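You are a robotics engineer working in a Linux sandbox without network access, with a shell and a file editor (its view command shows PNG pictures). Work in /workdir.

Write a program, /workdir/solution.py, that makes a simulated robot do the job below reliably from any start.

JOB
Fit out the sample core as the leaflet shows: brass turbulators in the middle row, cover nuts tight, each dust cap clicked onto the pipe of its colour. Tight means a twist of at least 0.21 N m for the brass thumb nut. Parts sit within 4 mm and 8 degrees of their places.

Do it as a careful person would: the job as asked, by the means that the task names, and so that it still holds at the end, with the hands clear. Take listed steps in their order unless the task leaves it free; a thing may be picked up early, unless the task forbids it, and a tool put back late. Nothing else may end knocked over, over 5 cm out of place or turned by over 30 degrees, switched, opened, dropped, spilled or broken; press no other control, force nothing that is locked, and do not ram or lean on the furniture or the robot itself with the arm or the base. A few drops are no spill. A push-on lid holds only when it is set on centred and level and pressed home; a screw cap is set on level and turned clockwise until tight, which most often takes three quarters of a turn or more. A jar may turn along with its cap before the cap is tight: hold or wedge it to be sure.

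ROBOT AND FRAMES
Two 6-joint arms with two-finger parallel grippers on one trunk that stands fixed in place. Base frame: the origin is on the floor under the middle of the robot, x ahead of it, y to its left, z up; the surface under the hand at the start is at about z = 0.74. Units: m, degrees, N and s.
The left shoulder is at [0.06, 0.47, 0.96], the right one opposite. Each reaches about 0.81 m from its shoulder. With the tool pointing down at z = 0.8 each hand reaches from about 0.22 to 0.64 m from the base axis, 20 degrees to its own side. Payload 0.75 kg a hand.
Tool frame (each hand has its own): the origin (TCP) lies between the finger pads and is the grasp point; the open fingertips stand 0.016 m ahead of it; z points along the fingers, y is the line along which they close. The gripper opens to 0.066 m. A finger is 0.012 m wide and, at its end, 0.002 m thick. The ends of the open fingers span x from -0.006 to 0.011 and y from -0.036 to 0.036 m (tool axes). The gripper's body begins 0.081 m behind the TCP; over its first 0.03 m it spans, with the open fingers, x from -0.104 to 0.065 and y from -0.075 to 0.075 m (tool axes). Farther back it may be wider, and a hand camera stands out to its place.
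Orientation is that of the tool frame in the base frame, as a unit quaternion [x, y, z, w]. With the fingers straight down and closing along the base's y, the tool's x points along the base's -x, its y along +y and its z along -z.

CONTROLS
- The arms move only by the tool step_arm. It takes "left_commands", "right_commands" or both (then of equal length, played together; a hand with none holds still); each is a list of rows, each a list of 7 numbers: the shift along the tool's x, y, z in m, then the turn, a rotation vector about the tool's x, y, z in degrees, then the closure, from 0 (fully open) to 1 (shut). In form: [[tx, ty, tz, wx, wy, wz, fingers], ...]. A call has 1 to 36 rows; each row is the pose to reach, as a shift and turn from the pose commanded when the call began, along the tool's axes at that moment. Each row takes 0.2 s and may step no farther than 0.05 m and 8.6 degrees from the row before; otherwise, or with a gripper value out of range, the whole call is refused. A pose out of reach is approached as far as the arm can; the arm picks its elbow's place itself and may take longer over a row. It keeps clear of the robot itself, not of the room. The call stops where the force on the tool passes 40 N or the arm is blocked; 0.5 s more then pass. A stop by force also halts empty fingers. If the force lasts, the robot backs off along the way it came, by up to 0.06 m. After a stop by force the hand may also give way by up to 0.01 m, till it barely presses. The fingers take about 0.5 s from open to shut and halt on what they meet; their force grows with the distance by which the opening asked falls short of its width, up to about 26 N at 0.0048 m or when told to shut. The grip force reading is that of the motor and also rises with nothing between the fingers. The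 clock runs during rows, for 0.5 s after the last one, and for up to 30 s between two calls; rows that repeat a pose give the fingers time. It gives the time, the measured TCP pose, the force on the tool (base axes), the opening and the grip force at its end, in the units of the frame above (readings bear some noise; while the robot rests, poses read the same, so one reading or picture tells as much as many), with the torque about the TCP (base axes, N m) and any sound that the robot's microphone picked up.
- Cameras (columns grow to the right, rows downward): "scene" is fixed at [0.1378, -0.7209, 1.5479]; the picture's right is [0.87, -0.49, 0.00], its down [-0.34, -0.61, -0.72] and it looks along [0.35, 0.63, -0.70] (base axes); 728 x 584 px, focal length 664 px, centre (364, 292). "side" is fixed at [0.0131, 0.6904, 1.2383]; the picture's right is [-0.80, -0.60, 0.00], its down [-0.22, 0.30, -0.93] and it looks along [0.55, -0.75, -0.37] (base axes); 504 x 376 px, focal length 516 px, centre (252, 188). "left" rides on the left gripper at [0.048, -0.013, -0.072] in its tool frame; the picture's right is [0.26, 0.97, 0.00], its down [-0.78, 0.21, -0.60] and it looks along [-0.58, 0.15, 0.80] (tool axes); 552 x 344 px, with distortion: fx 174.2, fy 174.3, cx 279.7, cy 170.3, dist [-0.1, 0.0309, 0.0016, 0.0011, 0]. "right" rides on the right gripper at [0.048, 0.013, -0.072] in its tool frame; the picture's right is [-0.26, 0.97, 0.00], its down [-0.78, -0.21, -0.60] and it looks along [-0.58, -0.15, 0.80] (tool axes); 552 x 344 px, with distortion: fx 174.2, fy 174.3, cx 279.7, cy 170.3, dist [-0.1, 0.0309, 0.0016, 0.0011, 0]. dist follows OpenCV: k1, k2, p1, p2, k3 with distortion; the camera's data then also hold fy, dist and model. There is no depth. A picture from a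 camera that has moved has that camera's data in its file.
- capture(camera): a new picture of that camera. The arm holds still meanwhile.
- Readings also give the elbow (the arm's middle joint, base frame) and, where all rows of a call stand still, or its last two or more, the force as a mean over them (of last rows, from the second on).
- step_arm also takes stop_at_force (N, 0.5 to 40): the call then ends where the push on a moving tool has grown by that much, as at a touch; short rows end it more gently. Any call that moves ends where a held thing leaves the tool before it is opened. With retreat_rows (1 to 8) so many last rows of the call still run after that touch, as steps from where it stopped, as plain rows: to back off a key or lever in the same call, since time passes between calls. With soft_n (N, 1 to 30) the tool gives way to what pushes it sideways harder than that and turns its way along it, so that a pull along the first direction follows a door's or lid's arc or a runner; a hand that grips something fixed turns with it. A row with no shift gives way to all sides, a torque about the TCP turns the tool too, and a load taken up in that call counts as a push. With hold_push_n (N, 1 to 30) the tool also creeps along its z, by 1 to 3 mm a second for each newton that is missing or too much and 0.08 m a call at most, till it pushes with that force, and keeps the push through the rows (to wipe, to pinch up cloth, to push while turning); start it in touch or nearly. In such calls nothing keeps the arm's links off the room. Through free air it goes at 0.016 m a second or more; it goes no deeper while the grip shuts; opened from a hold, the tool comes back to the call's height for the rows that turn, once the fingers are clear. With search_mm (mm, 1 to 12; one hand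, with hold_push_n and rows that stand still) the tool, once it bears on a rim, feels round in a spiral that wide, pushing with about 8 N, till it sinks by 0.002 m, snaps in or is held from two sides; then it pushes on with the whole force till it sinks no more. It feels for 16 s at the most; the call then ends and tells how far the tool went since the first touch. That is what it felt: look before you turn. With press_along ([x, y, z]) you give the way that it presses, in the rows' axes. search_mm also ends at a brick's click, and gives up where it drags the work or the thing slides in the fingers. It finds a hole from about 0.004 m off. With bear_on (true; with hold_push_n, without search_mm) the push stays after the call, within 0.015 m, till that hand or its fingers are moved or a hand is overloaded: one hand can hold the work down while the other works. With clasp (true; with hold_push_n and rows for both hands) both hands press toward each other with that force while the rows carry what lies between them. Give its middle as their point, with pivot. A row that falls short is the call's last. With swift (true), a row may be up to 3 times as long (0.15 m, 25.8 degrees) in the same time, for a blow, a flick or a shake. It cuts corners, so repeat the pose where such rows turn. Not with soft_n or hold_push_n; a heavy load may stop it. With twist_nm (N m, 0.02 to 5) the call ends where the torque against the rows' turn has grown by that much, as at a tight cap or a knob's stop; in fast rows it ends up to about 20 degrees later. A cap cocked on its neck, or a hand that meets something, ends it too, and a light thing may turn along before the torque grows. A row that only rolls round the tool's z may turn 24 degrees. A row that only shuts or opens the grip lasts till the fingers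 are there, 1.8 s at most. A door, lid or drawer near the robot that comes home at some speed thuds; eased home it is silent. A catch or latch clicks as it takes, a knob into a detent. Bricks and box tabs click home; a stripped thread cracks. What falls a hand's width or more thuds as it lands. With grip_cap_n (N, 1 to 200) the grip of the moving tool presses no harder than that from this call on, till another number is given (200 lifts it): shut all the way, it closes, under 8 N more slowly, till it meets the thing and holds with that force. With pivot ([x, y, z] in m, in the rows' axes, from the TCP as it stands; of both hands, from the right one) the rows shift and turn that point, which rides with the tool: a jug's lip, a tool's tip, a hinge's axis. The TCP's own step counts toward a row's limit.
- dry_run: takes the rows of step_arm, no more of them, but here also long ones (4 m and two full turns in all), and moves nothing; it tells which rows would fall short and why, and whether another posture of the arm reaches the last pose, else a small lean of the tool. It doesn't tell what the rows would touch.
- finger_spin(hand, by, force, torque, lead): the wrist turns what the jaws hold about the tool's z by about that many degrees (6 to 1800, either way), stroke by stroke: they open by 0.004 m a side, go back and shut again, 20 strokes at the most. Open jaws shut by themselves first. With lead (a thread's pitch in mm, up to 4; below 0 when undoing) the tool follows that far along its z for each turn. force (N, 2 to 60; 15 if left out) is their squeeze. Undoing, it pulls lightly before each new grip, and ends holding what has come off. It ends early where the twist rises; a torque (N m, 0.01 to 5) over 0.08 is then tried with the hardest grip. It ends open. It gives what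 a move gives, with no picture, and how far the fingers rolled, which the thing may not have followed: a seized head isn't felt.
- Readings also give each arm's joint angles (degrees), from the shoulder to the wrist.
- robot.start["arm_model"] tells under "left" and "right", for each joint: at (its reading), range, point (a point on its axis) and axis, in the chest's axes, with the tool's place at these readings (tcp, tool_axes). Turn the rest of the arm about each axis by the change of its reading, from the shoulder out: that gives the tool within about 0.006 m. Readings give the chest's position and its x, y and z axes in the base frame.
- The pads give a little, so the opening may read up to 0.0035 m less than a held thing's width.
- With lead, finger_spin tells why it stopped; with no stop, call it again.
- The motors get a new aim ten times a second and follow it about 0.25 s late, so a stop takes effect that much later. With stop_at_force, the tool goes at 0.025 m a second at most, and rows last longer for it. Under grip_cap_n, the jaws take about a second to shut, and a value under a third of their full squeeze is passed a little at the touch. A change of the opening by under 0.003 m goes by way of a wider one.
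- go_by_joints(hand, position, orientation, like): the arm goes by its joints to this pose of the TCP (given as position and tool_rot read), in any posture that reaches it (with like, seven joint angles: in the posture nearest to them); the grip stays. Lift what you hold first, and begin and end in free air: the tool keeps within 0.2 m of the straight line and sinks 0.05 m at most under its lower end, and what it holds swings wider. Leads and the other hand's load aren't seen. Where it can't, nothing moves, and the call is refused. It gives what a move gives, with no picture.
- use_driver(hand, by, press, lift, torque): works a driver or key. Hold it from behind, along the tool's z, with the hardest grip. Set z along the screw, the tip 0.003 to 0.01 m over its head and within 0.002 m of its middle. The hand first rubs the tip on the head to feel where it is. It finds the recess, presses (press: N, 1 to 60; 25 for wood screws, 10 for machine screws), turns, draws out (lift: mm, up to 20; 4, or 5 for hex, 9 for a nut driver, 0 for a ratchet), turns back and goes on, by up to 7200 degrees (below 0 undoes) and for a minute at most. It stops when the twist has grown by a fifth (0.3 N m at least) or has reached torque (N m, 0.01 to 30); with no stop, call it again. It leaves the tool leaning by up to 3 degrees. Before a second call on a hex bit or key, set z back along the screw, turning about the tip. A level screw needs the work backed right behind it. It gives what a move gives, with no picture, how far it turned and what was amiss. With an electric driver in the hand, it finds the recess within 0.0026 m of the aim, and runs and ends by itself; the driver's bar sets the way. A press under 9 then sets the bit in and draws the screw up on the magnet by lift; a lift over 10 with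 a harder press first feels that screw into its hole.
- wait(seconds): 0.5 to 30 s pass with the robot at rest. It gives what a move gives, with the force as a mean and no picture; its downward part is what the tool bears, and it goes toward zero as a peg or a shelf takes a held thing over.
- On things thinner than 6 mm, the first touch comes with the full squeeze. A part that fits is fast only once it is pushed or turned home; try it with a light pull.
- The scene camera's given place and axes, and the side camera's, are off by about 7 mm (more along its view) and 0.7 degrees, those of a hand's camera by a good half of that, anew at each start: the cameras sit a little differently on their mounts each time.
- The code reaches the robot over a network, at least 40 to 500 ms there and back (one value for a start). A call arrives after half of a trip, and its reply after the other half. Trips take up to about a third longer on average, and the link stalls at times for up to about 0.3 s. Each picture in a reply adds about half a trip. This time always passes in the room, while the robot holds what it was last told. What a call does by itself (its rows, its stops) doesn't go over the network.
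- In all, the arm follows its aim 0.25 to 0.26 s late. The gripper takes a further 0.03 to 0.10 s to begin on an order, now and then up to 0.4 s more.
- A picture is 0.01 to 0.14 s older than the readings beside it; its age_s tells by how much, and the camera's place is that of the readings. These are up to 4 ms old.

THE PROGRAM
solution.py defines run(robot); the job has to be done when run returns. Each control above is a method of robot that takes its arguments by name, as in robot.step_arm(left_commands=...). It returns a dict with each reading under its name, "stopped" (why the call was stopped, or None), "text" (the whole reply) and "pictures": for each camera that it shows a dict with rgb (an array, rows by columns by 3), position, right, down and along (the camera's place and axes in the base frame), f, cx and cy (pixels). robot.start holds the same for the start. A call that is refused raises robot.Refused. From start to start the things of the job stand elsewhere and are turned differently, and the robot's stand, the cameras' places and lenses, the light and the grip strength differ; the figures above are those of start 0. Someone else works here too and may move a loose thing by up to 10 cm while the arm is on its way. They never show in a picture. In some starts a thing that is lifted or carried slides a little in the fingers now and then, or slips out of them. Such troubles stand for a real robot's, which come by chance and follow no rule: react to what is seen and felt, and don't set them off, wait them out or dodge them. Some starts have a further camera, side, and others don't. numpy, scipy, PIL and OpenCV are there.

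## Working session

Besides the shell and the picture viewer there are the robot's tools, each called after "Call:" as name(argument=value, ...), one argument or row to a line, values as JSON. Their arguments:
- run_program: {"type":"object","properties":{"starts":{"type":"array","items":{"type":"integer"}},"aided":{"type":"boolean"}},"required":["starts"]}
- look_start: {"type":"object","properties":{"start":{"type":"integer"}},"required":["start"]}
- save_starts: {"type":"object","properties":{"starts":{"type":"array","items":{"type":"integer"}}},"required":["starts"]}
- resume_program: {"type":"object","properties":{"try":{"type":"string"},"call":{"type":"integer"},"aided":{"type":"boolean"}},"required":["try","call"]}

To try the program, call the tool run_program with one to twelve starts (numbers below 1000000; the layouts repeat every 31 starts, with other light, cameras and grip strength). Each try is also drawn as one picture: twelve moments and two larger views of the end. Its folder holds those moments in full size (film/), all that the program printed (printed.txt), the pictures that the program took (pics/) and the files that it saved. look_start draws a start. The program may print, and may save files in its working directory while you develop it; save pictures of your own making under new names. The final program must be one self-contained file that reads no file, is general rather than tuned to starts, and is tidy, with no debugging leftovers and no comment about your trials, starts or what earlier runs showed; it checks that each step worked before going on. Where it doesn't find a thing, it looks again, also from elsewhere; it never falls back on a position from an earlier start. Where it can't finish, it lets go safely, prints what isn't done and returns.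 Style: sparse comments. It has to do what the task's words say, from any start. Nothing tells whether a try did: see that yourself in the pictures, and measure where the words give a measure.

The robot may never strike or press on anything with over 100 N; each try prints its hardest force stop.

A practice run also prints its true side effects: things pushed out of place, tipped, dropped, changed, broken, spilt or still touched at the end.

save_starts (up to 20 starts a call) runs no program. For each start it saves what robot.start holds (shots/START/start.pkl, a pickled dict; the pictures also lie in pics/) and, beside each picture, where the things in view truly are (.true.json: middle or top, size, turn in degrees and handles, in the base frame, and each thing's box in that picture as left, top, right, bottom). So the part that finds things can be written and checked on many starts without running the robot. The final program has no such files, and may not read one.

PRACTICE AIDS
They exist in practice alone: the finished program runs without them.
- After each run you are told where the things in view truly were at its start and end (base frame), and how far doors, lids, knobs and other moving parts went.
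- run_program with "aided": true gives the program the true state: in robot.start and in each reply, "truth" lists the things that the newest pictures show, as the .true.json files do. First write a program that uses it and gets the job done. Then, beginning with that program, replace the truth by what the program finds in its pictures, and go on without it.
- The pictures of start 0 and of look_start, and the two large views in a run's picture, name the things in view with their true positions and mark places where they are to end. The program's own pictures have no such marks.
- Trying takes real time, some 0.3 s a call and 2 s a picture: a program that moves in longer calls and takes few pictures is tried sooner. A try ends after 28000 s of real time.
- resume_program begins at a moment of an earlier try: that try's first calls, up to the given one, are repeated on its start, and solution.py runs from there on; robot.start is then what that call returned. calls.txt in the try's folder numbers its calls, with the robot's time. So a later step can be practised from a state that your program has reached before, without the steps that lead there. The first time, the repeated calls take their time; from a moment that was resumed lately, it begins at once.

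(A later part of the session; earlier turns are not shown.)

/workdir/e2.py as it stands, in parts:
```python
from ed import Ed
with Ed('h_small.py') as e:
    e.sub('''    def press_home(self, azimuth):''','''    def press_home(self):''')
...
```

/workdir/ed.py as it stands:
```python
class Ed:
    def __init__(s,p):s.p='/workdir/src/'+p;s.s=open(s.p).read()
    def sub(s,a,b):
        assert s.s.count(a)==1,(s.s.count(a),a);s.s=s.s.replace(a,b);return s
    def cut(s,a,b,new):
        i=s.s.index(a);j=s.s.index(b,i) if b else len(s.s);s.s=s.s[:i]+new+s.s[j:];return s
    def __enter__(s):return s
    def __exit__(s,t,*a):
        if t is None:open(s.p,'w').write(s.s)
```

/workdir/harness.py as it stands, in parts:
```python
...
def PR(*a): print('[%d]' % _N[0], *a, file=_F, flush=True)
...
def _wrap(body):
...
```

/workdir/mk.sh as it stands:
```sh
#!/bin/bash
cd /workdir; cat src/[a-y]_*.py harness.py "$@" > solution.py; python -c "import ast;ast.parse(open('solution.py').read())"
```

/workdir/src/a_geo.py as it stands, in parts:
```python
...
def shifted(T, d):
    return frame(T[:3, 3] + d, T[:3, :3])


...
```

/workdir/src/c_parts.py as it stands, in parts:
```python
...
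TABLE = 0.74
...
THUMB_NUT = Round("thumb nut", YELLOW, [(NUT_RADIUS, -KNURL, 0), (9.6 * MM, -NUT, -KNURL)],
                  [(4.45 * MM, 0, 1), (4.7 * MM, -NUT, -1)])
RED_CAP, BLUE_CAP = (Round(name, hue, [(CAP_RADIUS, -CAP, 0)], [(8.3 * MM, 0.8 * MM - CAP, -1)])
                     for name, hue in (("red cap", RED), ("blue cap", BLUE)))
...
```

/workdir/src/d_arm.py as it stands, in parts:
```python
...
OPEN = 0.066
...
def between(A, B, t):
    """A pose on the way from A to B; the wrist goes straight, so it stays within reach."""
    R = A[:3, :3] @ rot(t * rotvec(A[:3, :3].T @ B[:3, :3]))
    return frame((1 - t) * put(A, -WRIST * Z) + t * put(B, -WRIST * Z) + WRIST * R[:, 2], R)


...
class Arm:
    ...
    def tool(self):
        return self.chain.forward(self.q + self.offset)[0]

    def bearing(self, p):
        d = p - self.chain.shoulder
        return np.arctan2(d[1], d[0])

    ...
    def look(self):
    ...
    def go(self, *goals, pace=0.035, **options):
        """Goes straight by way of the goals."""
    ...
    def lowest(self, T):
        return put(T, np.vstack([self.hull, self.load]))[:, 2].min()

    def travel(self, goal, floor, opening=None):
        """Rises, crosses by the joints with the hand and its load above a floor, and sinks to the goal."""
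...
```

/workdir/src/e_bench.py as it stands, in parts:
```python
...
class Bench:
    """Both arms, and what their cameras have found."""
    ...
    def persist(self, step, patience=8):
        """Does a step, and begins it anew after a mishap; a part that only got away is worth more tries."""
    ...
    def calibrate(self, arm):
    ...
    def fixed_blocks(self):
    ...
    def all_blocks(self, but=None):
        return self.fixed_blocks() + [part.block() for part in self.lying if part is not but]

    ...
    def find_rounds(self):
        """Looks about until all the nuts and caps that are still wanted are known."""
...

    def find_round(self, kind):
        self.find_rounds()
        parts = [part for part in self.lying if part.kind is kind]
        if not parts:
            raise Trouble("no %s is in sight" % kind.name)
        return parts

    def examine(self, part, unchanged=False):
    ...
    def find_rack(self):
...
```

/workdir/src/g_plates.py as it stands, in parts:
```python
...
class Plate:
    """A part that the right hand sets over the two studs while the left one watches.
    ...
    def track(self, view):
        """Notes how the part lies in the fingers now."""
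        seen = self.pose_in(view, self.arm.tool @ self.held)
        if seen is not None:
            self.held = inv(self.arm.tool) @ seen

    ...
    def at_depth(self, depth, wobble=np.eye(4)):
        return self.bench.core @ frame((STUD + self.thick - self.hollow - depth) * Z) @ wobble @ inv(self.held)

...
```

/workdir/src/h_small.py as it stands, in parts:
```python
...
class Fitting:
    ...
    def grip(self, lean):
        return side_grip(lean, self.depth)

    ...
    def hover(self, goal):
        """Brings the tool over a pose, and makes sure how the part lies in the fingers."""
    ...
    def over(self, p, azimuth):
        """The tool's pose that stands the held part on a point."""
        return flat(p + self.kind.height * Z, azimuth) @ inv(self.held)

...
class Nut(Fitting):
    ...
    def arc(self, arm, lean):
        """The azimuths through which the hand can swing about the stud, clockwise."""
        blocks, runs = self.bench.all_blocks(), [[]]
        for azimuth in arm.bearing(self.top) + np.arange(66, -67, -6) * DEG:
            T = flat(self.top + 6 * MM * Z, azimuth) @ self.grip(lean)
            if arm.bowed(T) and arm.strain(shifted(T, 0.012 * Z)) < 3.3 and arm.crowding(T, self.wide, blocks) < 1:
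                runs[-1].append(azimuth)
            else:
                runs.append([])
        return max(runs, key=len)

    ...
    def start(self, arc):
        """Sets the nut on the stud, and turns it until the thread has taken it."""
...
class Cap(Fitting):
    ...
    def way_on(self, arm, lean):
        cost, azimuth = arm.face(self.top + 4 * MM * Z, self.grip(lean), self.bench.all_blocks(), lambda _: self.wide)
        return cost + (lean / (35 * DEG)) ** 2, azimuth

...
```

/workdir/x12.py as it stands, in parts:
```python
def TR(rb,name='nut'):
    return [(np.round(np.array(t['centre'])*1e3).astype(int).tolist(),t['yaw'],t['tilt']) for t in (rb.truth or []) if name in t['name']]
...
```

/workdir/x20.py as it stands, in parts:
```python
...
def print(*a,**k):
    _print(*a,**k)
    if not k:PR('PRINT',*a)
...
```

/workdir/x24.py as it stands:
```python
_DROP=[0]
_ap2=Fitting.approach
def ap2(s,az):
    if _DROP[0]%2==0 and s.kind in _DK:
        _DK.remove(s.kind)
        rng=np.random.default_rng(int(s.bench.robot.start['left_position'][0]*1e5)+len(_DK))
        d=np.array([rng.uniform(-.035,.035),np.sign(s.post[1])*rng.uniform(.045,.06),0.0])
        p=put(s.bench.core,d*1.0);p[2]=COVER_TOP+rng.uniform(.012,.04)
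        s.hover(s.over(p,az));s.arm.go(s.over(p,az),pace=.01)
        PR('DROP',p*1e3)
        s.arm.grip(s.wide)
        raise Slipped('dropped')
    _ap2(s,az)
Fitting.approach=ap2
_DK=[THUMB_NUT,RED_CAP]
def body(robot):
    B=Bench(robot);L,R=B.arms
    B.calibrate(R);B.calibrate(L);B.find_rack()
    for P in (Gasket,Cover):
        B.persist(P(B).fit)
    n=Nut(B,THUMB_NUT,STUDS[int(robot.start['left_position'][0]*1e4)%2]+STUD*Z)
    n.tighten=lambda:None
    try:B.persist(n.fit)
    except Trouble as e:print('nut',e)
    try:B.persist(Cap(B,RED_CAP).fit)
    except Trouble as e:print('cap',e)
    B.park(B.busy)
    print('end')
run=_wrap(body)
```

```bash
cd /workdir && for s in 3 8 14 21; do echo == $s; grep -vE "^\[[0-9]+\]\s+mv|INHAND|NOTE stroke" runs/046_start$s/log.txt | sed -n '/PICK/,$p' | cut -c1-200; done
```

```text
== 3
[137] PICK thumb nut left [ 421.05 -108.69  749.75] t0 yaw 0 lean 42 az -43
[140] SIGHT thumb nut [ 421.05 -108.69] d 0.12 [ 67  11  -5 -26 -37 -39 -25 -21 -24   4] t0 yaw -0 [-1.24  0.43] [([421, -107, 747], -120.0, 0)]
[146] TROUBLE Trouble('a pose is out of reach')
[153] SIGHT thumb nut [ 422.51 -107.89] d 0.27 [57 41 20 17 10  7 12 15 13 12] t0 yaw -0 [-1.28 -0.86] [([422, -108, 747], -120.0, 0)]
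[153] SIGHT blue cap [ 574.51 -155.89] d 0.36 [-29 -43 -21 -23 -11  -9  -3 -13  -9 -17] None []
[153] PICK thumb nut left [ 421.23 -108.75  749.75] t0 yaw -0 lean 42 az -43
[156] SIGHT thumb nut [ 421.23 -108.75] d 0.12 [ 71   7 -20 -27 -40 -45 -27 -24 -20  -6] t0 yaw -0 [-1.18  0.09] [([422, -108, 747], -120.0, 0)]
[166] HOVER [530.81  60.56 866.31] [ 0.96 -0.75  0.23 -0.18 -0.08  0.02] [(33, 0.72), (42, 0.91)]
[166] APPEARS [-0.49 -0.12  0.62  0.28 -0.49  0.15] 71 0.73
[171]    >> step_arm stopped in row 3 (left hand): the force on the tool passed its limit at 40 N (the readings are from after the stop); the commanded pose is now the measured one ['stopped in row 3 
[173] NOTE docked [-0.37 -0.71  0.03] op 26.4 Fo [ 2. -3. -1.] M [0.15, 0.04, 0.12] lag [-0.09 -0.31 -0.19] [([535, 65, 856], -52.0, 1)]
[176] NOTE first [ 1.57  0.23 -1.92] op 26.4 Fo [-14.   8.   2.] M [-0.03, -0.14, 0.16] lag [ 0.   -0.42 -0.25] [([535, 65, 854], 177.0, 0)]
[180] NOTE span 0.6 [ 1.9   0.19 -2.1 ] op 26.4 Fo [0. 1. 3.] M [0.08, 0.05, -0.08] lag [ 0.54 -0.96 -0.29] [([535, 65, 854], 177.0, 0)]
[185] PICK red cap left [406.56 -15.71 748.5 ] t0 yaw -0 lean 18 az -54
[187] SIGHT red cap [406.56 -15.71] d 0.13 [ 47  31 -29 -24 -23   9 -15 -24   3  -7] t0 yaw -0 [-0.42 -1.17] [([406, -15, 748], -82.0, 0)]
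[193] TROUBLE Trouble('a pose is out of reach')
[200] SIGHT red cap [410.51 -15.89] d 0.30 [47 31 -3 21 23 19 17 39 11 17] t0 yaw -0 [-1.3  -2.16] [([409, -18, 748], -83.0, 0)]
[200] SIGHT blue cap [ 574.51 -155.89] d 0.36 [-33 -43 -33 -25  -9 -19  -9 -19 -13  -9] None []
[200] PICK red cap left [409.21 -18.05 748.5 ] t0 yaw -0 lean 18 az -54
[203] SIGHT red cap [409.21 -18.05] d 0.13 [ 47  31 -31 -28 -25  11 -23 -22  -9  -5] t0 yaw -0 [-0.33 -1.22] [([409, -18, 748], -83.0, 0)]
[212] HOVER [534.86 111.9  840.09] [ 1.27 -0.64  0.62 -0.25 -1.26  0.  ] [(28, 1.0), (28, 1.0)]
[212] APPEARS [ 1.24  0.58  1.32 -0.06 -0.08  0.15] 126 0.83
[220] NOTE docked [ 2.15 -0.27  0.41] op 22.2 Fo [ 1. -0.  2.] M [0.1, 0.15, -0.01] lag [ 0.25 -0.22 -0.03] [([538, 115, 825], -70.0, 1)]
[222] NOTE slip [ 1.02 -0.21 -1.45] op 22.2 Fo [-2.  1.  2.] M [-0.12, -0.09, 0.02] lag [ 0.26 -0.06 -0.04] [([536, 115, 823], -70.0, 1)]
[224] NOTE slip [-0.92  0.38 -6.89] op 22.2 Fo [ 8. -7. -3.] M [-0.11, -0.16, 0.0] lag [-0.14  0.08  0.2 ] [([535, 116, 818], -71.0, 1)]
[226] NOTE on [ -0.72   0.37 -12.1 ] op 22.2 Fo [-2.  1.  2.] M [0.05, 0.12, -0.01] lag [-0.12 -0.71  0.38] [([535, 116, 813], -71.0, 1)]
[228] NOTE press 8 [ -0.83   0.27 -12.91] op 22.2 Fo [ 1. -0.  5.] M [-0.09, -0.05, 0.02] lag [-0.04  0.19  0.01] [([535, 116, 812], -71.0, 1)]
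[229]    >> step_arm None ['heard: snap']
[230] NOTE press 12 [ -0.7    0.32 -13.77] op 22.2 Fo [ 0. -1.  9.] M [0.08, 0.0, 0.01] lag [-0.12  0.41  0.05] [([535, 115, 811], -71.0, 0)]
[232] NOTE eased [ -0.56   0.22 -13.9 ] op 22.2 Fo [ 6. -5.  9.] M [0.23, 0.16, -0.01] lag [-0.04  0.08  0.08] [([535, 115, 811], -71.0, 0)]
[235] NOTE released [-0.21  0.25 23.65] op 31.9 Fo [ 1.  0. -4.] M [-0.08, -0.19, -0.04] lag [-0.03  0.24  0.29] [([535, 115, 811], -71.0, 0)]
== 8
[127] PICK thumb nut left [ 409.66 -114.12  749.75] t0 yaw -0 lean 51 az -34
[130] SIGHT thumb nut [ 409.66 -114.12] d 0.11 [ 62  -7 -22 -26 -32 -13 -31 -34 -37 -13] t0 yaw -0 [-0.86  0.59] [([416, -112, 747], -35.0, 0)]
[138] HOVER [544.5  -26.07 872.28] [ 0.65 -1.56  0.21 -0.44  1.38  0.01] [(15, 0.38), (32, 0.89)]
[139] DROP [550.01 -24.49 851.37]
[140] TROUBLE Slipped('a part slipped from the left hand')
[145] SIGHT blue cap [ 620.76 -210.65] d 0.36 [-18   2  -2   0   7  -2   5   2   3   7] None []
[147] SIGHT blue cap [ 615.07 -187.11] d 0.37 [-17 -24  -7 -12 -11  -1  -7 -10  -2  -5] None []
[149] SIGHT thumb nut [557.03 -26.06] d 0.21 [53 40  3 19 14 21 -9 12 13  3] t0 yaw -0 [-0.29 -1.75] [([562, -25, 847], -1.0, 0)]
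[149] TROUBLE Trouble('the place of the thumb nut is out of reach')
[151] TROUBLE Trouble('the place of the thumb nut is out of reach')
[153] TROUBLE Trouble('the place of the thumb nut is out of reach')
[156] PICK red cap left [462.83 -81.34 748.5 ] t0 yaw -0 lean 39 az -59
[159] SIGHT red cap [462.83 -81.34] d 0.12 [ 47  31 -19 -21 -11   9 -15 -17 -25 -11] t0 yaw -0 [-1.12 -0.23] [([468, -79, 748], -103.0, 0)]
[169] HOVER [566.25 -23.69 897.89] [ 0.36 -0.08  0.46 -0.05  1.79 -0.  ] [(27, 0.96), (28, 1.0)]
[170] DROP [569.44 -26.18 876.17]
[171] TROUBLE Slipped('a part slipped from the left hand')
[176] SIGHT blue cap [ 618.76 -212.65] d 0.36 [-15 -21  -9   0   5  -1  10   3  -2   6] None []
[178] SIGHT blue cap [ 615.07 -187.11] d 0.37 [-23 -33 -15  -7  -5  -5   1  -1 -11 -13] None []
[180] SIGHT red cap [597.03 -22.06] d 0.23 [29 34 -2 15 -3  8  5 28  7 20] t2 yaw -0 [3.07 5.65] [([605, -12, 848], -63.0, 180)]
[182] SIGHT red cap [600.1 -16.4] d 0.14 [ 47  57 -27   1 -17   1  -9  15   3  -1] t2 yaw -0 [-0.09  0.29] [([605, -12, 848], -63.0, 180)]
[182] PICK red cap left [600.01 -16.11 847.5 ] t2 yaw -0 lean 54 az 290
[185] SIGHT red cap [600.01 -16.11] d 0.11 [ 25  31 -17  -1 -13  11  -1  -7 -45 -17] t2 yaw -0 [ 0.01 -0.06] [([605, -12, 848], -63.0, 180)]
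[192] PUT [290.  -40.  751.2] t1 yaw -100 lean -36 az 80
[195] HOVER [291.21 -32.21 758.  ] [-0.11  0.01 -0.18  0.09  1.72  0.  ] [(24, 0.96), (24, 0.96)]
[205] SIGHT red cap [290. -40.] d 0.15 [ 23   9  41 -21   5  39  41   9   7  29] t1 yaw -99 [ 2.44 -1.4 ] [([298, -41, 752], 170.0, 90)]
[205] PICK red cap right [292.44 -41.4  751.2 ] t1 yaw -99 lean 54 az 81
[208] SIGHT red cap [292.44 -41.4 ] d 0.10 [ -5 -19  41 -23 -25 -27  27 -43 -17 -15] t1 yaw -99 [-1.59 -0.66] [([298, -41, 752], 170.0, 90)]
[214] PUT [290.  -40.  748.5] t0 yaw -80 lean -36 az 280
[217] HOVER [290.93 -49.32 753.85] [-2.1   0.33  0.03  0.03 -0.24 -0.  ] [(22, 0.85), (25, 0.96)]
[224] PICK red cap left [290.  -40.  748.5] t0 yaw 280 lean 33 az -91
[227] SIGHT red cap [290. -40.] d 0.13 [ 47  31  -3   7 -23 -21  17 -25 -18 -25] t0 yaw -80 [1.49 3.17] [([297, -37, 748], 83.0, 0)]
[237] HOVER [577.65  62.68 839.15] [ 0.36 -0.29  0.17 -0.14  0.1   0.  ] [(27, 0.93), (26, 0.9)]
[237] APPEARS [ 0.16  0.34  0.85 -0.    0.11  0.1 ] 141 0.86
[244] NOTE docked [-0.85  0.27 -0.5 ] op 21.7 Fo [0. 0. 2.] M [0.12, 0.15, 0.01] lag [ 0.16 -0.15 -0.25] [([584, 66, 824], 131.0, 1)]
[246] NOTE slip [-0.73  0.15 -0.85] op 21.7 Fo [-2.  1.  4.] M [-0.04, -0.09, 0.0] lag [ 0.31  0.31 -0.27] [([584, 66, 823], 131.0, 1)]
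[248] NOTE slip [-2.31  1.85 -1.68] op 21.7 Fo [ 7. -5.  1.] M [0.03, 0.01, -0.02] lag [-0.19  0.02  0.08] [([583, 67, 822], 130.0, 8)]
[250] NOTE slip [-3.25  2.24 -6.59] op 21.7 Fo [ 7. -5. -2.] M [-0.19, -0.28, -0.01] lag [ 0.04  0.88 -0.24] [([583, 67, 818], 129.0, 18)]
[252] NOTE on [-2.95  2.5  -7.4 ] op 21.7 Fo [-4.  2.  6.] M [-0.07, -0.05, -0.02] lag [-0.08  0.82 -0.07] [([583, 67, 817], 129.0, 19)]
[254] NOTE press 8 [-3.07  2.51 -7.83] op 21.7 Fo [ 8. -5.  6.] M [-0.01, -0.06, -0.03] lag [-0.02  0.45 -0.  ] [([583, 67, 817], 129.0, 19)]
[256] NOTE press 12 [-2.97  2.47 -8.35] op 21.7 Fo [ 5. -3.  9.] M [-0.1, -0.24, 0.01] lag [-0.08  1.03 -0.08] [([583, 66, 816], 129.0, 20)]
[258] NOTE press 16 [-2.88  2.55 -8.76] op 21.7 Fo [11. -8. 11.] M [-0.01, -0.09, -0.01] lag [-0.07  1.09  0.04] [([583, 66, 816], 129.0, 20)]
[260] NOTE press 20 [-3.01  2.33 -9.17] op 21.7 Fo [ 8. -5. 13.] M [-0.18, -0.34, 0.0] lag [-0.15  1.43 -0.02] [([583, 66, 815], 129.0, 20)]
[262] NOTE eased [-2.78  2.22 -9.23] op 21.7 Fo [ 3. -2.  5.] M [-0.14, -0.18, 0.03] lag [-0.11  0.59  0.07] [([584, 66, 815], 129.0, 19)]
[264] NOTE again [-3.    1.97 -8.5 ] op 21.7 Fo [ 1. -1. -3.] M [-0.03, -0.13, -0.02] lag [-0.2   0.02  0.09] [([584, 66, 816], 129.0, 18)]
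[267] NOTE released [-2.26  1.84 30.74] op 32.7 Fo [ 0.  0. -4.] M [-0.14, -0.15, -0.01] lag [-0.07  0.12 -0.21] [([585, 65, 812], 130.0, 0)]
[274] NOTE press 10 [-3.99  2.53 -4.39] op 0.0 Fo [-0. -1. 10.] M [-0.14, -0.17, 0.0] lag [-0.12  1.11 -0.04] [([585, 65, 811], 128.0, 8)]
[276] NOTE press 16 [-4.2   2.99 -5.21] op 0.0 Fo [ 7. -4. 15.] M [-0.09, -0.13, 0.01] lag [ 0.12  0.95 -0.21] [([585, 65, 811], 128.0, 10)]
[278] NOTE press 22 [-4.7   3.32 -5.51] op 0.0 Fo [ 7. -6. 20.] M [-0.15, -0.28, -0.02] lag [ 0.1   1.52 -0.12] [([585, 66, 811], 128.0, 10)]
[280] NOTE eased [-5.01  3.14 -4.92] op 0.0 Fo [ 4. -2.  7.] M [-0.07, -0.1, -0.02] lag [-0.09  0.51  0.03] [([585, 65, 811], 128.0, 9)]
[287]    >> step_arm None ['heard: snap']
[288] NOTE press 10 [-3.15  1.72 -4.55] op 0.0 Fo [ 2. -1. 13.] M [-0.03, -0.01, 0.01] lag [-0.15  1.05  0.02] [([585, 65, 810], 129.0, 5)]
[290] NOTE eased [-3.2   1.75 -4.08] op 0.0 Fo [ 3. -1. 10.] M [-0.03, -0.02, -0.01] lag [ 0.12  0.07 -0.16] [([585, 65, 811], 129.0, 4)]
== 14
[128] PICK thumb nut left [343.51 -63.2  749.75] t0 yaw 0 lean 45 az -87
[131] SIGHT thumb nut [343.51 -63.2 ] d 0.12 [ 70  10 -18 -32  -9 -35 -46 -28  -3 -35] t0 yaw 0 [ 0.67 -0.87] [([341, -65, 747], 52.0, 0)]
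[137] TROUBLE Trouble('a pose is out of reach')
[144] SIGHT thumb nut [344.83 -60.43] d 0.28 [43 33 12 20 25 13  5 20 21  7] t0 yaw -0 [-0.08 -2.18] [([342, -65, 747], 51.0, 0)]
[144] SIGHT blue cap [ 578.83 -204.43] d 0.36 [-23 -11 -10  -1   2  10   9   4  -3   4] None []
[144] PICK thumb nut left [344.75 -62.61 749.75] t0 yaw -0 lean 45 az -87
[147] SIGHT thumb nut [344.75 -62.61] d 0.12 [ 72   8 -24 -32  -7 -28 -44 -30  -4 -29] t0 yaw -0 [ 0.31 -1.44] [([342, -65, 747], 51.0, 0)]
[157] HOVER [532.52  16.81 867.77] [ 0.09  0.01 -0.81  0.01 -0.46 -0.  ] [(50, 1.0), (51, 1.0)]
[157] APPEARS [-0.7  -0.74  0.7  -0.03  0.02  0.07] 85 0.73
[164] NOTE docked [-0.19 -1.05  4.03] op 26.7 Fo [-7. 11. -0.] M [-0.14, -0.07, -0.11] lag [-0.47 -0.26 -0.01] [([534, 13, 861], 148.0, 1)]
[167] NOTE first [ 1.31  1.36 -1.36] op 26.4 Fo [-10.   7.   1.] M [-0.22, -0.22, 0.15] lag [ 0.32 -0.   -0.21] [([535, 15, 855], 39.0, 0)]
[171] NOTE span 0.6 [ 1.02  1.37 -1.46] op 26.4 Fo [-11.   7.  -2.] M [-0.05, -0.28, 0.17] lag [0.67 0.42 0.24] [([535, 15, 855], 39.0, 0)]
[176] PICK red cap right [ 425.97 -185.31  748.5 ] t0 yaw 0 lean 18 az 0
[179] SIGHT red cap [ 425.97 -185.31] d 0.13 [ 47  31  -9 -23 -23 -19   9 -19 -15 -11] t0 yaw 0 [ 0.09 -0.22] [([422, -187, 748], -159.0, 0)]
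[185] PUT [290.  -40.  748.5] t0 yaw 0 lean 18 az 0
[187] HOVER [289.45 -39.47 765.8 ] [ 0.59  0.32  0.15  0.12 -0.09 -0.  ] [(30, 1.0), (30, 1.0)]
[194] PICK red cap left [290.  -40.  748.5] t0 yaw 0 lean 24 az -76
[197] SIGHT red cap [290. -40.] d 0.14 [ 47  31 -15 -17  13  15  -7 -19  -1  -1] t0 yaw -0 [0.88 0.34] [([288, -39, 748], -159.0, 0)]
[205] HOVER [512.4  -16.15 892.19] [ 0.69 -0.09 -0.15 -0.06 -0.32  0.  ] [(29, 0.94), (29, 0.94)]
[206] DROP [513.05 -16.4  866.72]
[207] TROUBLE Slipped('a part slipped from the left hand')
[212] SIGHT blue cap [ 578.83 -204.43] d 0.36 [-21 -13 -15  -7 -11  -3 -31 -31  -9  -9] None []
[216] SIGHT red cap [514.58 -13.21] d 0.21 [ 47  31  -5  17  25 -25  -5  15  29   7] t0 yaw 0 [-1.19 -3.32] [([510, -20, 848], -123.0, 0)]
[216] PICK red cap left [513.39 -16.53 847.5 ] t0 yaw 0 lean 39 az -27
[219] SIGHT red cap [513.39 -16.53] d 0.13 [ 47  31  -7 -11  -3  19   9 -11 -11  -3] t0 yaw 0 [ 0.59 -1.23] [([510, -20, 848], -123.0, 0)]
[227] HOVER [535.95  71.61 838.64] [-0.    0.17  0.37  0.05  0.5   0.  ] [(16, 0.55), (16, 0.55)]
[227] APPEARS [ 0.96  1.27  1.82 -0.12  0.32  0.47] 105 0.81
[233] NOTE docked [-0.13  1.59  0.28] op 21.7 Fo [ 1. -1.  2.] M [-0.03, 0.05, -0.01] lag [ 0.24 -0.19 -0.07] [([536, 68, 825], -151.0, 1)]
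[235] NOTE slip [-0.4   0.69 -0.39] op 21.7 Fo [-2.  1.  3.] M [-0.09, -0.16, 0.04] lag [-0.15  0.12  0.17] [([535, 67, 824], -151.0, 1)]
[237] NOTE slip [-2.25  0.68 -1.37] op 21.7 Fo [ 5. -5.  0.] M [-0.13, -0.01, 0.01] lag [ 0.34  0.12 -0.5 ] [([534, 67, 823], -151.0, 3)]
[239] NOTE slip [-2.98  1.51 -5.17] op 21.7 Fo [ 5. -4. -2.] M [-0.08, -0.14, 0.07] lag [ 0.27  0.24 -0.46] [([534, 67, 820], -153.0, 16)]
[241] NOTE on [-2.44  1.04 -8.78] op 21.7 Fo [-8.  5.  5.] M [0.03, 0.11, -0.05] lag [ 1.01 -0.63 -0.98] [([534, 66, 816], -153.0, 16)]
[243] NOTE press 8 [-2.56  0.89 -9.64] op 21.7 Fo [ 9. -7.  6.] M [-0.1, 0.04, -0.02] lag [ 0.68  0.44 -1.13] [([534, 66, 815], -153.0, 15)]
[245] NOTE press 12 [-2.53  0.92 -9.84] op 21.7 Fo [ 7. -6.  7.] M [-0.08, -0.05, -0.05] lag [-0.24  0.65 -0.04] [([534, 66, 815], -153.0, 15)]
[247] NOTE press 16 [ -2.9    1.05 -10.59] op 21.7 Fo [ 9. -6.  9.] M [-0.14, -0.18, 0.12] lag [-0.29  0.92 -0.41] [([534, 66, 814], -154.0, 15)]
[249] NOTE press 20 [ -2.98   1.22 -11.3 ] op 21.6 Fo [12. -8. 12.] M [-0.14, -0.13, 0.03] lag [-0.22  1.12 -0.55] [([534, 66, 814], -156.0, 15)]
[251] NOTE eased [ -2.83   1.   -11.15] op 21.6 Fo [ 5. -4.  5.] M [0.01, 0.06, -0.02] lag [ 0.22  0.16 -0.7 ] [([534, 66, 814], -155.0, 15)]
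[253] NOTE again [-3.02  1.13 -9.88] op 21.6 Fo [ 3. -2. -6.] M [-0.07, -0.13, 0.08] lag [ 0.28 -0.29  0.  ] [([534, 66, 815], -156.0, 14)]
[256] NOTE released [-2.85  0.38 33.  ] op 32.8 Fo [ 1. -2. -4.] M [-0.1, -0.14, 0.1] lag [-0.27  0.41  0.46] [([535, 65, 812], -161.0, 0)]
[262]    >> step_arm None ['heard: snap']
[263] NOTE press 10 [-4.12  1.84 -2.03] op 0.0 Fo [ 8. -5. 10.] M [0.0, 0.06, -0.07] lag [-0.16  0.85 -0.04] [([535, 65, 812], -162.0, 0)]
[265] NOTE eased [-4.22  1.87 -1.95] op 0.0 Fo [ 4. -2.  7.] M [-0.01, -0.11, 0.06] lag [-0.48  0.15  0.25] [([535, 65, 812], -162.0, 0)]
== 21
[128] PICK thumb nut left [483.14 -53.56 749.75] t0 yaw -0 lean 39 az -41
[131] SIGHT thumb nut [483.14 -53.56] d 0.12 [ 63  23 -17 -31 -37 -24 -34 -32 -27   2] t0 yaw 0 [-0.96 -0.1 ] [([485, -54, 747], -79.0, 0)]
[137] TROUBLE Trouble('a pose is out of reach')
[144] SIGHT thumb nut [483.67 -54.1 ] d 0.30 [65 33 24 36 24 15 23 31 18 23] t0 yaw 0 [-0.82 -0.11] [([486, -54, 747], -79.0, 0)]
[144] SIGHT blue cap [ 621.67 -156.1 ] d 0.37 [10  4 -2 -4  7  4 10  2  6 10] None []
[144] PICK thumb nut left [482.85 -54.21 749.75] t0 yaw 0 lean 39 az -41
[147] SIGHT thumb nut [482.85 -54.21] d 0.12 [ 65  29   4 -21 -37 -34 -35 -30 -22   4] t0 yaw -0 [-0.99  0.28] [([486, -54, 747], -79.0, 0)]
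[155] HOVER [577.95  64.48 869.52] [ 0.07  0.08 -0.32  0.09 -0.03  0.  ] [(47, 0.9), (49, 0.94)]
[155] APPEARS [ 0.23 -0.07  0.62  0.07 -0.09 -0.05] 93 0.79
[164] NOTE docked [0.24 1.15 0.31] op 26.7 Fo [-4.  4.  3.] M [-0.01, 0.05, 0.07] lag [-0.48 -0.26  0.4 ] [([586, 67, 856], -28.0, 0)]
[167] NOTE first [-0.51  0.99 -0.54] op 26.1 Fo [-7.  3.  1.] M [-0.01, 0.04, 0.14] lag [-0.15  1.17  0.16] [([585, 65, 855], -129.0, 0)]
[171] NOTE span 0.5 [-0.08  0.98 -0.88] op 26.1 Fo [-12.   5.  -3.] M [-0.22, -0.21, 0.1] lag [0.01 0.09 0.47] [([585, 65, 855], -130.0, 0)]
[176] PICK red cap left [478.28   2.56 748.5 ] t0 yaw 0 lean 27 az -38
[178] SIGHT red cap [478.28   2.56] d 0.13 [ 47  31   3 -15 -13  23  19 -19 -41  -3] t0 yaw 0 [-0.14 -0.17] [([481, 3, 748], -116.0, 0)]
[186] TROUBLE Trouble('a pose is out of reach')
[193] SIGHT red cap [481.67   1.9 ] d 0.32 [47 31 23 25 21 27 19 41  7 23] t0 yaw 0 [-1.52 -2.54] [([483, -1, 748], -116.0, 0)]
[193] SIGHT blue cap [ 621.67 -156.1 ] d 0.37 [ 10 -30  -1  -6   4   5   9   2   0   2] None []
[193] PICK red cap left [480.15  -0.64 748.5 ] t0 yaw 0 lean 27 az -38
[196] SIGHT red cap [480.15  -0.64] d 0.13 [ 47  31   1 -17  -7  23  15  -9 -17  -1] t0 yaw 0 [-0.2  -0.51] [([483, -1, 748], -116.0, 0)]
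[204] HOVER [579.68 116.06 840.19] [ 0.38  0.14  0.31  0.03  0.86 -0.  ] [(29, 1.0), (29, 1.0)]
[204] APPEARS [ 1.43 -0.68  0.4  -0.15  0.34 -0.08] 159 0.77
[213] NOTE docked [ 0.41 -1.    1.5 ] op 21.6 Fo [0. 1. 2.] M [0.06, 0.15, 0.03] lag [-0.1  -0.31  0.1 ] [([587, 113, 825], -113.0, 1)]
[215] NOTE slip [ 1.47 -1.69  0.99] op 21.6 Fo [ 3. -4.  8.] M [0.14, 0.21, 0.04] lag [-0.07  0.62  0.16] [([587, 113, 824], -112.0, 1)]
[217] NOTE slip [-1.56  0.95 -6.38] op 21.6 Fo [ 5. -3. -5.] M [-0.21, -0.2, -0.03] lag [ 0.34  0.38 -0.39] [([585, 115, 817], -112.0, 2)]
[219] NOTE on [ -1.5    0.86 -11.03] op 21.6 Fo [-7.  4.  4.] M [0.01, 0.09, 0.0] lag [ 0.33 -0.55 -0.37] [([585, 115, 812], -112.0, 2)]
[221] NOTE press 8 [ -1.44   0.68 -12.29] op 21.6 Fo [ 6. -4.  8.] M [-0.1, -0.17, -0.01] lag [ 0.08  0.49 -0.06] [([585, 115, 811], -112.0, 0)]
[223] NOTE press 12 [ -1.43   0.79 -12.38] op 21.6 Fo [ 4. -2. 10.] M [-0.17, -0.17, 0.0] lag [-0.    0.62 -0.01] [([585, 115, 811], -112.0, 0)]
[225] NOTE press 16 [ -1.46   0.83 -12.58] op 21.6 Fo [10. -7. 16.] M [-0.03, -0.01, -0.02] lag [-0.05  1.04 -0.01] [([585, 115, 811], -112.0, 0)]
[227] NOTE press 20 [ -1.62   0.7  -12.81] op 21.6 Fo [10. -6. 16.] M [-0.19, -0.11, 0.01] lag [ 0.31  1.36 -0.33] [([585, 115, 811], -112.0, 0)]
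[229] NOTE eased [ -1.55   0.66 -12.62] op 21.6 Fo [ 8. -5.  8.] M [0.05, 0.09, 0.0] lag [ 0.03  0.2  -0.01] [([585, 115, 811], -111.0, 0)]
[230]    >> step_arm None ['heard: pop']
[231] NOTE again [-1.1   0.64 -7.34] op 21.6 Fo [ 5. -3. -3.] M [-0.07, -0.11, 0.0] lag [ 0.27  0.23 -0.15] [([585, 115, 816], -111.0, 1)]
[234] NOTE released [-2.22  0.16 30.17] op 32.6 Fo [-0.  1. -4.] M [-0.07, -0.18, 0.0] lag [ 0.2   0.5  -0.09] [([585, 115, 812], -111.0, 0)]
[241] NOTE press 10 [-2.4   2.59 -3.01] op 0.2 Fo [-1.  0.  9.] M [-0.02, -0.07, -0.03] lag [0.01 0.5  0.02] [([585, 115, 811], -112.0, 6)]
[243] NOTE press 16 [-3.23  2.65 -3.88] op 0.2 Fo [ 6. -4. 13.] M [-0.12, -0.22, 0.0] lag [ 0.02  0.87 -0.04] [([585, 115, 811], -111.0, 8)]
[245] NOTE press 22 [-3.66  3.19 -4.14] op 0.2 Fo [ 7. -4. 17.] M [-0.23, -0.29, 0.04] lag [ 0.28  1.15 -0.15] [([585, 115, 811], -111.0, 9)]
[247] NOTE eased [-3.62  3.06 -3.57] op 0.2 Fo [-1.  2.  7.] M [-0.13, -0.16, 0.0] lag [ 0.03  0.11 -0.02] [([585, 115, 811], -110.0, 7)]
[254]    >> step_arm None ['heard: snap']
[255] NOTE press 10 [-2.94  1.81 -4.11] op 0.2 Fo [ 1.  1. 12.] M [-0.03, -0.12, -0.01] lag [-0.04  0.85  0.  ] [([585, 115, 810], -110.0, 3)]
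[257] NOTE eased [-2.86  1.82 -3.73] op 0.2 Fo [-1.  1.  7.] M [-0.13, -0.15, -0.02] lag [0.01 0.02 0.01] [([585, 115, 810], -110.0, 3)]
```

```bash
cd /workdir && python - <<'E'
from ed import Ed
with Ed('h_small.py') as e:
    e.sub("blocks, runs = self.bench.all_blocks(), [[]]","blocks, runs = self.bench.fixed_blocks(), [[]]")
    e.sub("self.grip(lean), self.bench.all_blocks(), lambda _: self.wide)\n        return cost","self.grip(lean), self.bench.fixed_blocks(), lambda _: self.wide)\n        return cost")
with Ed('e_bench.py') as e:
    e.sub("""    def find_round(self, kind):
        self.find_rounds()
""","""    def find_round(self, kind):
        \"\"\"The parts of a kind that may be taken next; one that lies on the cover comes first.\"\"\"
        self.find_rounds()
""")
    e.sub("""kind.name)
        return parts
""","""kind.name)
        return [part for part in parts if part.floor > TABLE] or parts
""")
E
python - <<'E'
s=open('/workdir/x24.py').read()
s=s.replace("        s.hover(s.over(p,az));s.arm.go(s.over(p,az),pace=.01)\n","        az=s.arm.bearing(p)\n        s.hover(s.over(p,az));s.arm.go(s.over(p,az),pace=.01)\n")
s=s.replace("_DK=[THUMB_NUT,RED_CAP]","_DK=[THUMB_NUT]").replace("    try:B.persist(Cap(B,RED_CAP).fit)\n    except Trouble as e:print('cap',e)\n","")
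open('/workdir/x24.py','w').write(s)
E
./mk.sh x12.py x24.py
```

```text
(no output)
```

Call:
run_program(
  starts=[3,8,14,21,17,26],
  aided=true,
)

```text
start 3: the program ran to its end; ended at 304 s after 191 calls; force stops 0; side effects: none; picture: runs/047_start3/film.png
truly, at the start (base frame, m): steel turbulator middle [0.481, 0.258, 0.786], turned -104.0 degrees; steel turbulator middle [0.474, 0.178, 0.786], turned -95.0 degrees; steel turbulator middle [0.527, 0.254, 0.786], turned -86.0 degrees; steel turbulator middle [0.523, 0.214, 0.786], turned -104.0 degrees; steel turbulator middle [0.569, 0.21, 0.786], turned -95.0 degrees; steel turbulator middle [0.566, 0.17, 0.786], turned -86.0 degrees; steel turbulator middle [0.618, 0.246, 0.786], turned -104.0 degrees; steel turbulator middle [0.615, 0.207, 0.786], turned -95.0 degrees; brass turbulator middle [0.478, 0.218, 0.786], turned -86.0 degrees; brass turbulator middle [0.52, 0.174, 0.786], turned -104.0 degrees; brass turbulator middle [0.573, 0.25, 0.786], turned -95.0 degrees; header gasket middle [0.462, -0.296, 0.757], turned -81.0 degrees; header cover middle [0.667, -0.319, 0.765], turned -80.0 degrees; brass thumb nut middle [0.363, -0.038, 0.747], turned 89.0 degrees; brass thumb nut middle [0.421, -0.107, 0.747], turned -120.0 degrees; red dust cap middle [0.406, -0.015, 0.748], turned -82.0 degrees
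truly, at the end (base frame, m): steel turbulator middle [0.481, 0.258, 0.786], turned -104.0 degrees; steel turbulator middle [0.474, 0.178, 0.786], turned -95.0 degrees; steel turbulator middle [0.527, 0.254, 0.786], turned -86.0 degrees; steel turbulator middle [0.523, 0.214, 0.786], turned -104.0 degrees; steel turbulator middle [0.569, 0.21, 0.786], turned -95.0 degrees; steel turbulator middle [0.566, 0.17, 0.786], turned -86.0 degrees; steel turbulator middle [0.618, 0.246, 0.786], turned -104.0 degrees; steel turbulator middle [0.615, 0.207, 0.786], turned -95.0 degrees; brass turbulator middle [0.478, 0.218, 0.786], turned -86.0 degrees; brass turbulator middle [0.52, 0.174, 0.786], turned -104.0 degrees; brass turbulator middle [0.573, 0.25, 0.786], turned -95.0 degrees; header gasket middle [0.535, -0.02, 0.813], turned -90.0 degrees; header cover middle [0.536, -0.02, 0.839], turned -90.0 degrees; brass thumb nut middle [0.363, -0.038, 0.747], turned 89.0 degrees; brass thumb nut middle [0.535, 0.065, 0.854], turned -180.0 degrees; red dust cap middle [0.406, -0.015, 0.748], turned -82.0 degrees
Trying again: a part slipped from the left hand
end

start 8: the program ran to its end; ended at 298 s after 187 calls; force stops 0; side effects: none; picture: runs/047_start8/film.png
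truly, at the start (base frame, m): steel turbulator middle [0.476, 0.223, 0.786], turned -104.0 degrees; steel turbulator middle [0.468, 0.143, 0.786], turned -95.0 degrees; steel turbulator middle [0.522, 0.219, 0.786], turned -86.0 degrees; steel turbulator middle [0.518, 0.179, 0.786], turned -104.0 degrees; steel turbulator middle [0.564, 0.174, 0.786], turned -95.0 degrees; steel turbulator middle [0.56, 0.135, 0.786], turned -86.0 degrees; steel turbulator middle [0.613, 0.21, 0.786], turned -104.0 degrees; steel turbulator middle [0.609, 0.17, 0.786], turned -95.0 degrees; brass turbulator middle [0.472, 0.183, 0.786], turned -86.0 degrees; brass turbulator middle [0.514, 0.139, 0.786], turned -104.0 degrees; brass turbulator middle [0.567, 0.214, 0.786], turned -95.0 degrees; header gasket middle [0.496, -0.367, 0.757], turned -91.0 degrees; header cover middle [0.75, -0.349, 0.765], turned -98.0 degrees; brass thumb nut middle [0.416, -0.112, 0.747], turned -35.0 degrees; brass thumb nut middle [0.563, -0.231, 0.747], turned -108.0 degrees; red dust cap middle [0.468, -0.079, 0.748], turned -103.0 degrees
truly, at the end (base frame, m): steel turbulator middle [0.476, 0.223, 0.786], turned -104.0 degrees; steel turbulator middle [0.468, 0.143, 0.786], turned -95.0 degrees; steel turbulator middle [0.522, 0.219, 0.786], turned -86.0 degrees; steel turbulator middle [0.518, 0.179, 0.786], turned -104.0 degrees; steel turbulator middle [0.564, 0.174, 0.786], turned -95.0 degrees; steel turbulator middle [0.56, 0.135, 0.786], turned -86.0 degrees; steel turbulator middle [0.613, 0.21, 0.786], turned -104.0 degrees; steel turbulator middle [0.609, 0.17, 0.786], turned -95.0 degrees; brass turbulator middle [0.472, 0.183, 0.786], turned -86.0 degrees; brass turbulator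 middle [0.514, 0.139, 0.786], turned -104.0 degrees; brass turbulator middle [0.567, 0.214, 0.786], turned -95.0 degrees; header gasket middle [0.585, -0.069, 0.813], turned -90.0 degrees; header cover middle [0.584, -0.07, 0.839], turned -90.0 degrees; brass thumb nut middle [0.585, 0.015, 0.855], turned -68.0 degrees; brass thumb nut middle [0.563, -0.231, 0.747], turned -108.0 degrees; red dust cap middle [0.468, -0.079, 0.748], turned -103.0 degrees
Trying again: a part slipped from the left hand
end

start 14: the program ran to its end; ended at 316 s after 186 calls; force stops 0; side effects: none; picture: runs/047_start14/film.png
truly, at the start (base frame, m): steel turbulator middle [0.425, 0.208, 0.786], turned -93.0 degrees; steel turbulator middle [0.433, 0.129, 0.786], turned -84.0 degrees; steel turbulator middle [0.471, 0.213, 0.786], turned -75.0 degrees; steel turbulator middle [0.475, 0.173, 0.786], turned -93.0 degrees; steel turbulator middle [0.521, 0.177, 0.786], turned -84.0 degrees; steel turbulator middle [0.525, 0.138, 0.786], turned -75.0 degrees; steel turbulator middle [0.563, 0.222, 0.786], turned -93.0 degrees; steel turbulator middle [0.567, 0.182, 0.786], turned -84.0 degrees; brass turbulator middle [0.429, 0.169, 0.786], turned -75.0 degrees; brass turbulator middle [0.479, 0.133, 0.786], turned -93.0 degrees; brass turbulator middle [0.517, 0.217, 0.786], turned -84.0 degrees; header gasket middle [0.37, -0.353, 0.757], turned -80.0 degrees; header cover middle [0.657, -0.336, 0.765], turned -88.0 degrees; brass thumb nut middle [0.535, -0.221, 0.747], turned -91.0 degrees; brass thumb nut middle [0.341, -0.065, 0.747], turned 52.0 degrees; red dust cap middle [0.422, -0.187, 0.748], turned -159.0 degrees
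truly, at the end (base frame, m): steel turbulator middle [0.425, 0.208, 0.786], turned -93.0 degrees; steel turbulator middle [0.433, 0.129, 0.786], turned -84.0 degrees; steel turbulator middle [0.471, 0.213, 0.786], turned -75.0 degrees; steel turbulator middle [0.475, 0.173, 0.786], turned -93.0 degrees; steel turbulator middle [0.521, 0.177, 0.786], turned -84.0 degrees; steel turbulator middle [0.525, 0.138, 0.786], turned -75.0 degrees; steel turbulator middle [0.563, 0.222, 0.786], turned -93.0 degrees; steel turbulator middle [0.567, 0.182, 0.786], turned -84.0 degrees; brass turbulator middle [0.429, 0.169, 0.786], turned -75.0 degrees; brass turbulator middle [0.479, 0.133, 0.786], turned -93.0 degrees; brass turbulator middle [0.517, 0.217, 0.786], turned -84.0 degrees; header gasket middle [0.534, -0.07, 0.813], turned -90.0 degrees; header cover middle [0.534, -0.071, 0.839], turned -90.0 degrees; brass thumb nut middle [0.535, -0.221, 0.747], turned -91.0 degrees; brass thumb nut middle [0.535, 0.015, 0.855], turned -22.0 degrees; red dust cap middle [0.422, -0.187, 0.748], turned -159.0 degrees
Trying again: a part slipped from the left hand
end

start 21: the program ran to its end; ended at 329 s after 189 calls; force stops 0; side effects: none; picture: runs/047_start21/film.png
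truly, at the start (base frame, m): steel turbulator middle [0.404, 0.216, 0.786], turned -66.0 degrees; steel turbulator middle [0.448, 0.15, 0.786], turned -57.0 degrees; steel turbulator middle [0.443, 0.242, 0.786], turned -48.0 degrees; steel turbulator middle [0.465, 0.208, 0.786], turned -66.0 degrees; steel turbulator middle [0.503, 0.233, 0.786], turned -57.0 degrees; steel turbulator middle [0.525, 0.2, 0.786], turned -48.0 degrees; steel turbulator middle [0.52, 0.292, 0.786], turned -66.0 degrees; steel turbulator middle [0.541, 0.259, 0.786], turned -57.0 degrees; brass turbulator middle [0.426, 0.183, 0.786], turned -48.0 degrees; brass turbulator middle [0.486, 0.175, 0.786], turned -66.0 degrees; brass turbulator middle [0.481, 0.267, 0.786], turned -57.0 degrees; header gasket middle [0.528, -0.34, 0.757], turned -79.0 degrees; header cover middle [0.723, -0.29, 0.765], turned -67.0 degrees; brass thumb nut middle [0.485, -0.054, 0.747], turned -79.0 degrees; brass thumb nut middle [0.48, -0.108, 0.747], turned 1.0 degrees; red dust cap middle [0.481, 0.003, 0.748], turned -116.0 degrees
truly, at the end (base frame, m): steel turbulator middle [0.404, 0.216, 0.786], turned -66.0 degrees; steel turbulator middle [0.448, 0.15, 0.786], turned -57.0 degrees; steel turbulator middle [0.443, 0.242, 0.786], turned -48.0 degrees; steel turbulator middle [0.465, 0.208, 0.786], turned -66.0 degrees; steel turbulator middle [0.503, 0.233, 0.786], turned -57.0 degrees; steel turbulator middle [0.525, 0.2, 0.786], turned -48.0 degrees; steel turbulator middle [0.52, 0.292, 0.786], turned -66.0 degrees; steel turbulator middle [0.541, 0.259, 0.786], turned -57.0 degrees; brass turbulator middle [0.426, 0.183, 0.786], turned -48.0 degrees; brass turbulator middle [0.486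, 0.175, 0.786], turned -66.0 degrees; brass turbulator middle [0.481, 0.267, 0.786], turned -57.0 degrees; header gasket middle [0.585, -0.019, 0.813], turned -90.0 degrees; header cover middle [0.585, -0.02, 0.839], turned -91.0 degrees; brass thumb nut middle [0.585, 0.065, 0.855], turned -109.0 degrees; brass thumb nut middle [0.48, -0.108, 0.747], turned 1.0 degrees; red dust cap middle [0.481, 0.003, 0.748], turned -116.0 degrees
Trying again: a part slipped from the left hand
end

start 17: the program ran to its end; ended at 273 s after 189 calls; force stops 0; side effects: none; picture: runs/047_start17/film.png
truly, at the start (base frame, m): steel turbulator middle [0.343, 0.314, 0.786], turned -85.0 degrees; steel turbulator middle [0.362, 0.236, 0.786], turned -76.0 degrees; steel turbulator middle [0.387, 0.325, 0.786], turned -67.0 degrees; steel turbulator middle [0.397, 0.286, 0.786], turned -85.0 degrees; steel turbulator middle [0.442, 0.297, 0.786], turned -76.0 degrees; steel turbulator middle [0.451, 0.258, 0.786], turned -67.0 degrees; steel turbulator middle [0.477, 0.347, 0.786], turned -85.0 degrees; steel turbulator middle [0.486, 0.308, 0.786], turned -76.0 degrees; brass turbulator middle [0.352, 0.275, 0.786], turned -67.0 degrees; brass turbulator middle [0.407, 0.247, 0.786], turned -85.0 degrees; brass turbulator middle [0.432, 0.336, 0.786], turned -76.0 degrees; header gasket middle [0.489, -0.247, 0.757], turned -86.0 degrees; header cover middle [0.685, -0.282, 0.765], turned 92.0 degrees; brass thumb nut middle [0.434, 0.093, 0.747], turned 17.0 degrees; brass thumb nut middle [0.428, 0.029, 0.747], turned -156.0 degrees; red dust cap middle [0.377, -0.101, 0.748], turned -52.0 degrees
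truly, at the end (base frame, m): steel turbulator middle [0.343, 0.314, 0.786], turned -85.0 degrees; steel turbulator middle [0.362, 0.236, 0.786], turned -76.0 degrees; steel turbulator middle [0.387, 0.325, 0.786], turned -67.0 degrees; steel turbulator middle [0.397, 0.286, 0.786], turned -85.0 degrees; steel turbulator middle [0.442, 0.297, 0.786], turned -76.0 degrees; steel turbulator middle [0.451, 0.258, 0.786], turned -67.0 degrees; steel turbulator middle [0.477, 0.347, 0.786], turned -85.0 degrees; steel turbulator middle [0.486, 0.308, 0.786], turned -76.0 degrees; brass turbulator middle [0.352, 0.275, 0.786], turned -67.0 degrees; brass turbulator middle [0.407, 0.247, 0.786], turned -85.0 degrees; brass turbulator middle [0.432, 0.336, 0.786], turned -76.0 degrees; header gasket middle [0.535, 0.031, 0.813], turned -90.0 degrees; header cover middle [0.536, 0.031, 0.839], turned 90.0 degrees; brass thumb nut middle [0.434, 0.093, 0.747], turned 17.0 degrees; brass thumb nut middle [0.535, -0.055, 0.855], turned 146.0 degrees; red dust cap middle [0.377, -0.101, 0.748], turned -52.0 degrees
Trying again: a part slipped from the right hand
end

start 26: the program ran to its end; ended at 292 s after 182 calls; force stops 0; side effects: none; picture: runs/047_start26/film.png
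truly, at the start (base frame, m): steel turbulator middle [0.492, 0.314, 0.786], turned -89.0 degrees; steel turbulator middle [0.506, 0.235, 0.786], turned -80.0 degrees; steel turbulator middle [0.537, 0.322, 0.786], turned -71.0 degrees; steel turbulator middle [0.544, 0.283, 0.786], turned -89.0 degrees; steel turbulator middle [0.59, 0.291, 0.786], turned -80.0 degrees; steel turbulator middle [0.597, 0.252, 0.786], turned -71.0 degrees; steel turbulator middle [0.628, 0.339, 0.786], turned -89.0 degrees; steel turbulator middle [0.635, 0.299, 0.786], turned -80.0 degrees; brass turbulator middle [0.499, 0.275, 0.786], turned -71.0 degrees; brass turbulator middle [0.552, 0.244, 0.786], turned -89.0 degrees; brass turbulator middle [0.583, 0.331, 0.786], turned -80.0 degrees; header gasket middle [0.452, -0.227, 0.757], turned -91.0 degrees; header cover middle [0.67, -0.24, 0.765], turned -112.0 degrees; brass thumb nut middle [0.424, 0.003, 0.747], turned -102.0 degrees; brass thumb nut middle [0.388, -0.085, 0.747], turned -60.0 degrees; red dust cap middle [0.372, -0.012, 0.748], turned -90.0 degrees
truly, at the end (base frame, m): steel turbulator middle [0.492, 0.314, 0.786], turned -89.0 degrees; steel turbulator middle [0.506, 0.235, 0.786], turned -80.0 degrees; steel turbulator middle [0.537, 0.322, 0.786], turned -71.0 degrees; steel turbulator middle [0.544, 0.283, 0.786], turned -89.0 degrees; steel turbulator middle [0.59, 0.291, 0.786], turned -80.0 degrees; steel turbulator middle [0.597, 0.252, 0.786], turned -71.0 degrees; steel turbulator middle [0.628, 0.339, 0.786], turned -89.0 degrees; steel turbulator middle [0.635, 0.299, 0.786], turned -80.0 degrees; brass turbulator middle [0.499, 0.275, 0.786], turned -71.0 degrees; brass turbulator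 middle [0.552, 0.244, 0.786], turned -89.0 degrees; brass turbulator middle [0.583, 0.331, 0.786], turned -80.0 degrees; header gasket middle [0.536, 0.03, 0.813], turned -90.0 degrees; header cover middle [0.536, 0.031, 0.839], turned -90.0 degrees; brass thumb nut middle [0.535, -0.055, 0.855], turned -168.0 degrees; brass thumb nut middle [0.388, -0.085, 0.747], turned -60.0 degrees; red dust cap middle [0.372, -0.012, 0.748], turned -90.0 degrees
Trying again: a part slipped from the right hand
end
```

```bash
cd /workdir && cat > x25.py <<'E'
_so=Plate.set_on
_ONCE=[1]
def so(s):
    if s.name=='cover' and _ONCE:
        _ONCE.pop();arm=s.arm
        rng=np.random.default_rng(int(s.bench.robot.start['left_position'][0]*1e5))
        s.track(arm.look())
        over = s.at_depth(-0.02 - s.hollow)
        mid=shifted(over, 0.01 * Z - 0.2 * Y - 0.03 * X)
        u=rng.uniform(0.2,1.0)
        g=between(shifted(arm.tool,(mid[2,3]-arm.tool[2,3])*Z),mid,u)
        arm.travel(g, over[2, 3] - arm.tool[2, 3] + arm.lowest(arm.tool))
        PR('DROP u %.2f'%u,(arm.tool@s.held)[:3,3]*1e3)
        try:arm.grip(OPEN)
        finally:
            arm.robot.wait(seconds=1.0);arm.look();PR('LANDED',TR(arm.robot,'header cover'))
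    _so(s)
Plate.set_on=so
def body(robot):
    B=Bench(robot);L,R=B.arms
    B.calibrate(R);B.calibrate(L);B.find_rack()
    for P in (Gasket,Cover):
        try:B.persist(P(B).fit);PR('DONE',P.name)
        except Trouble as e:print(P.name,e)
    print('end')
run=_wrap(body)
E
./mk.sh x12.py x25.py
```

```text
(no output)
```

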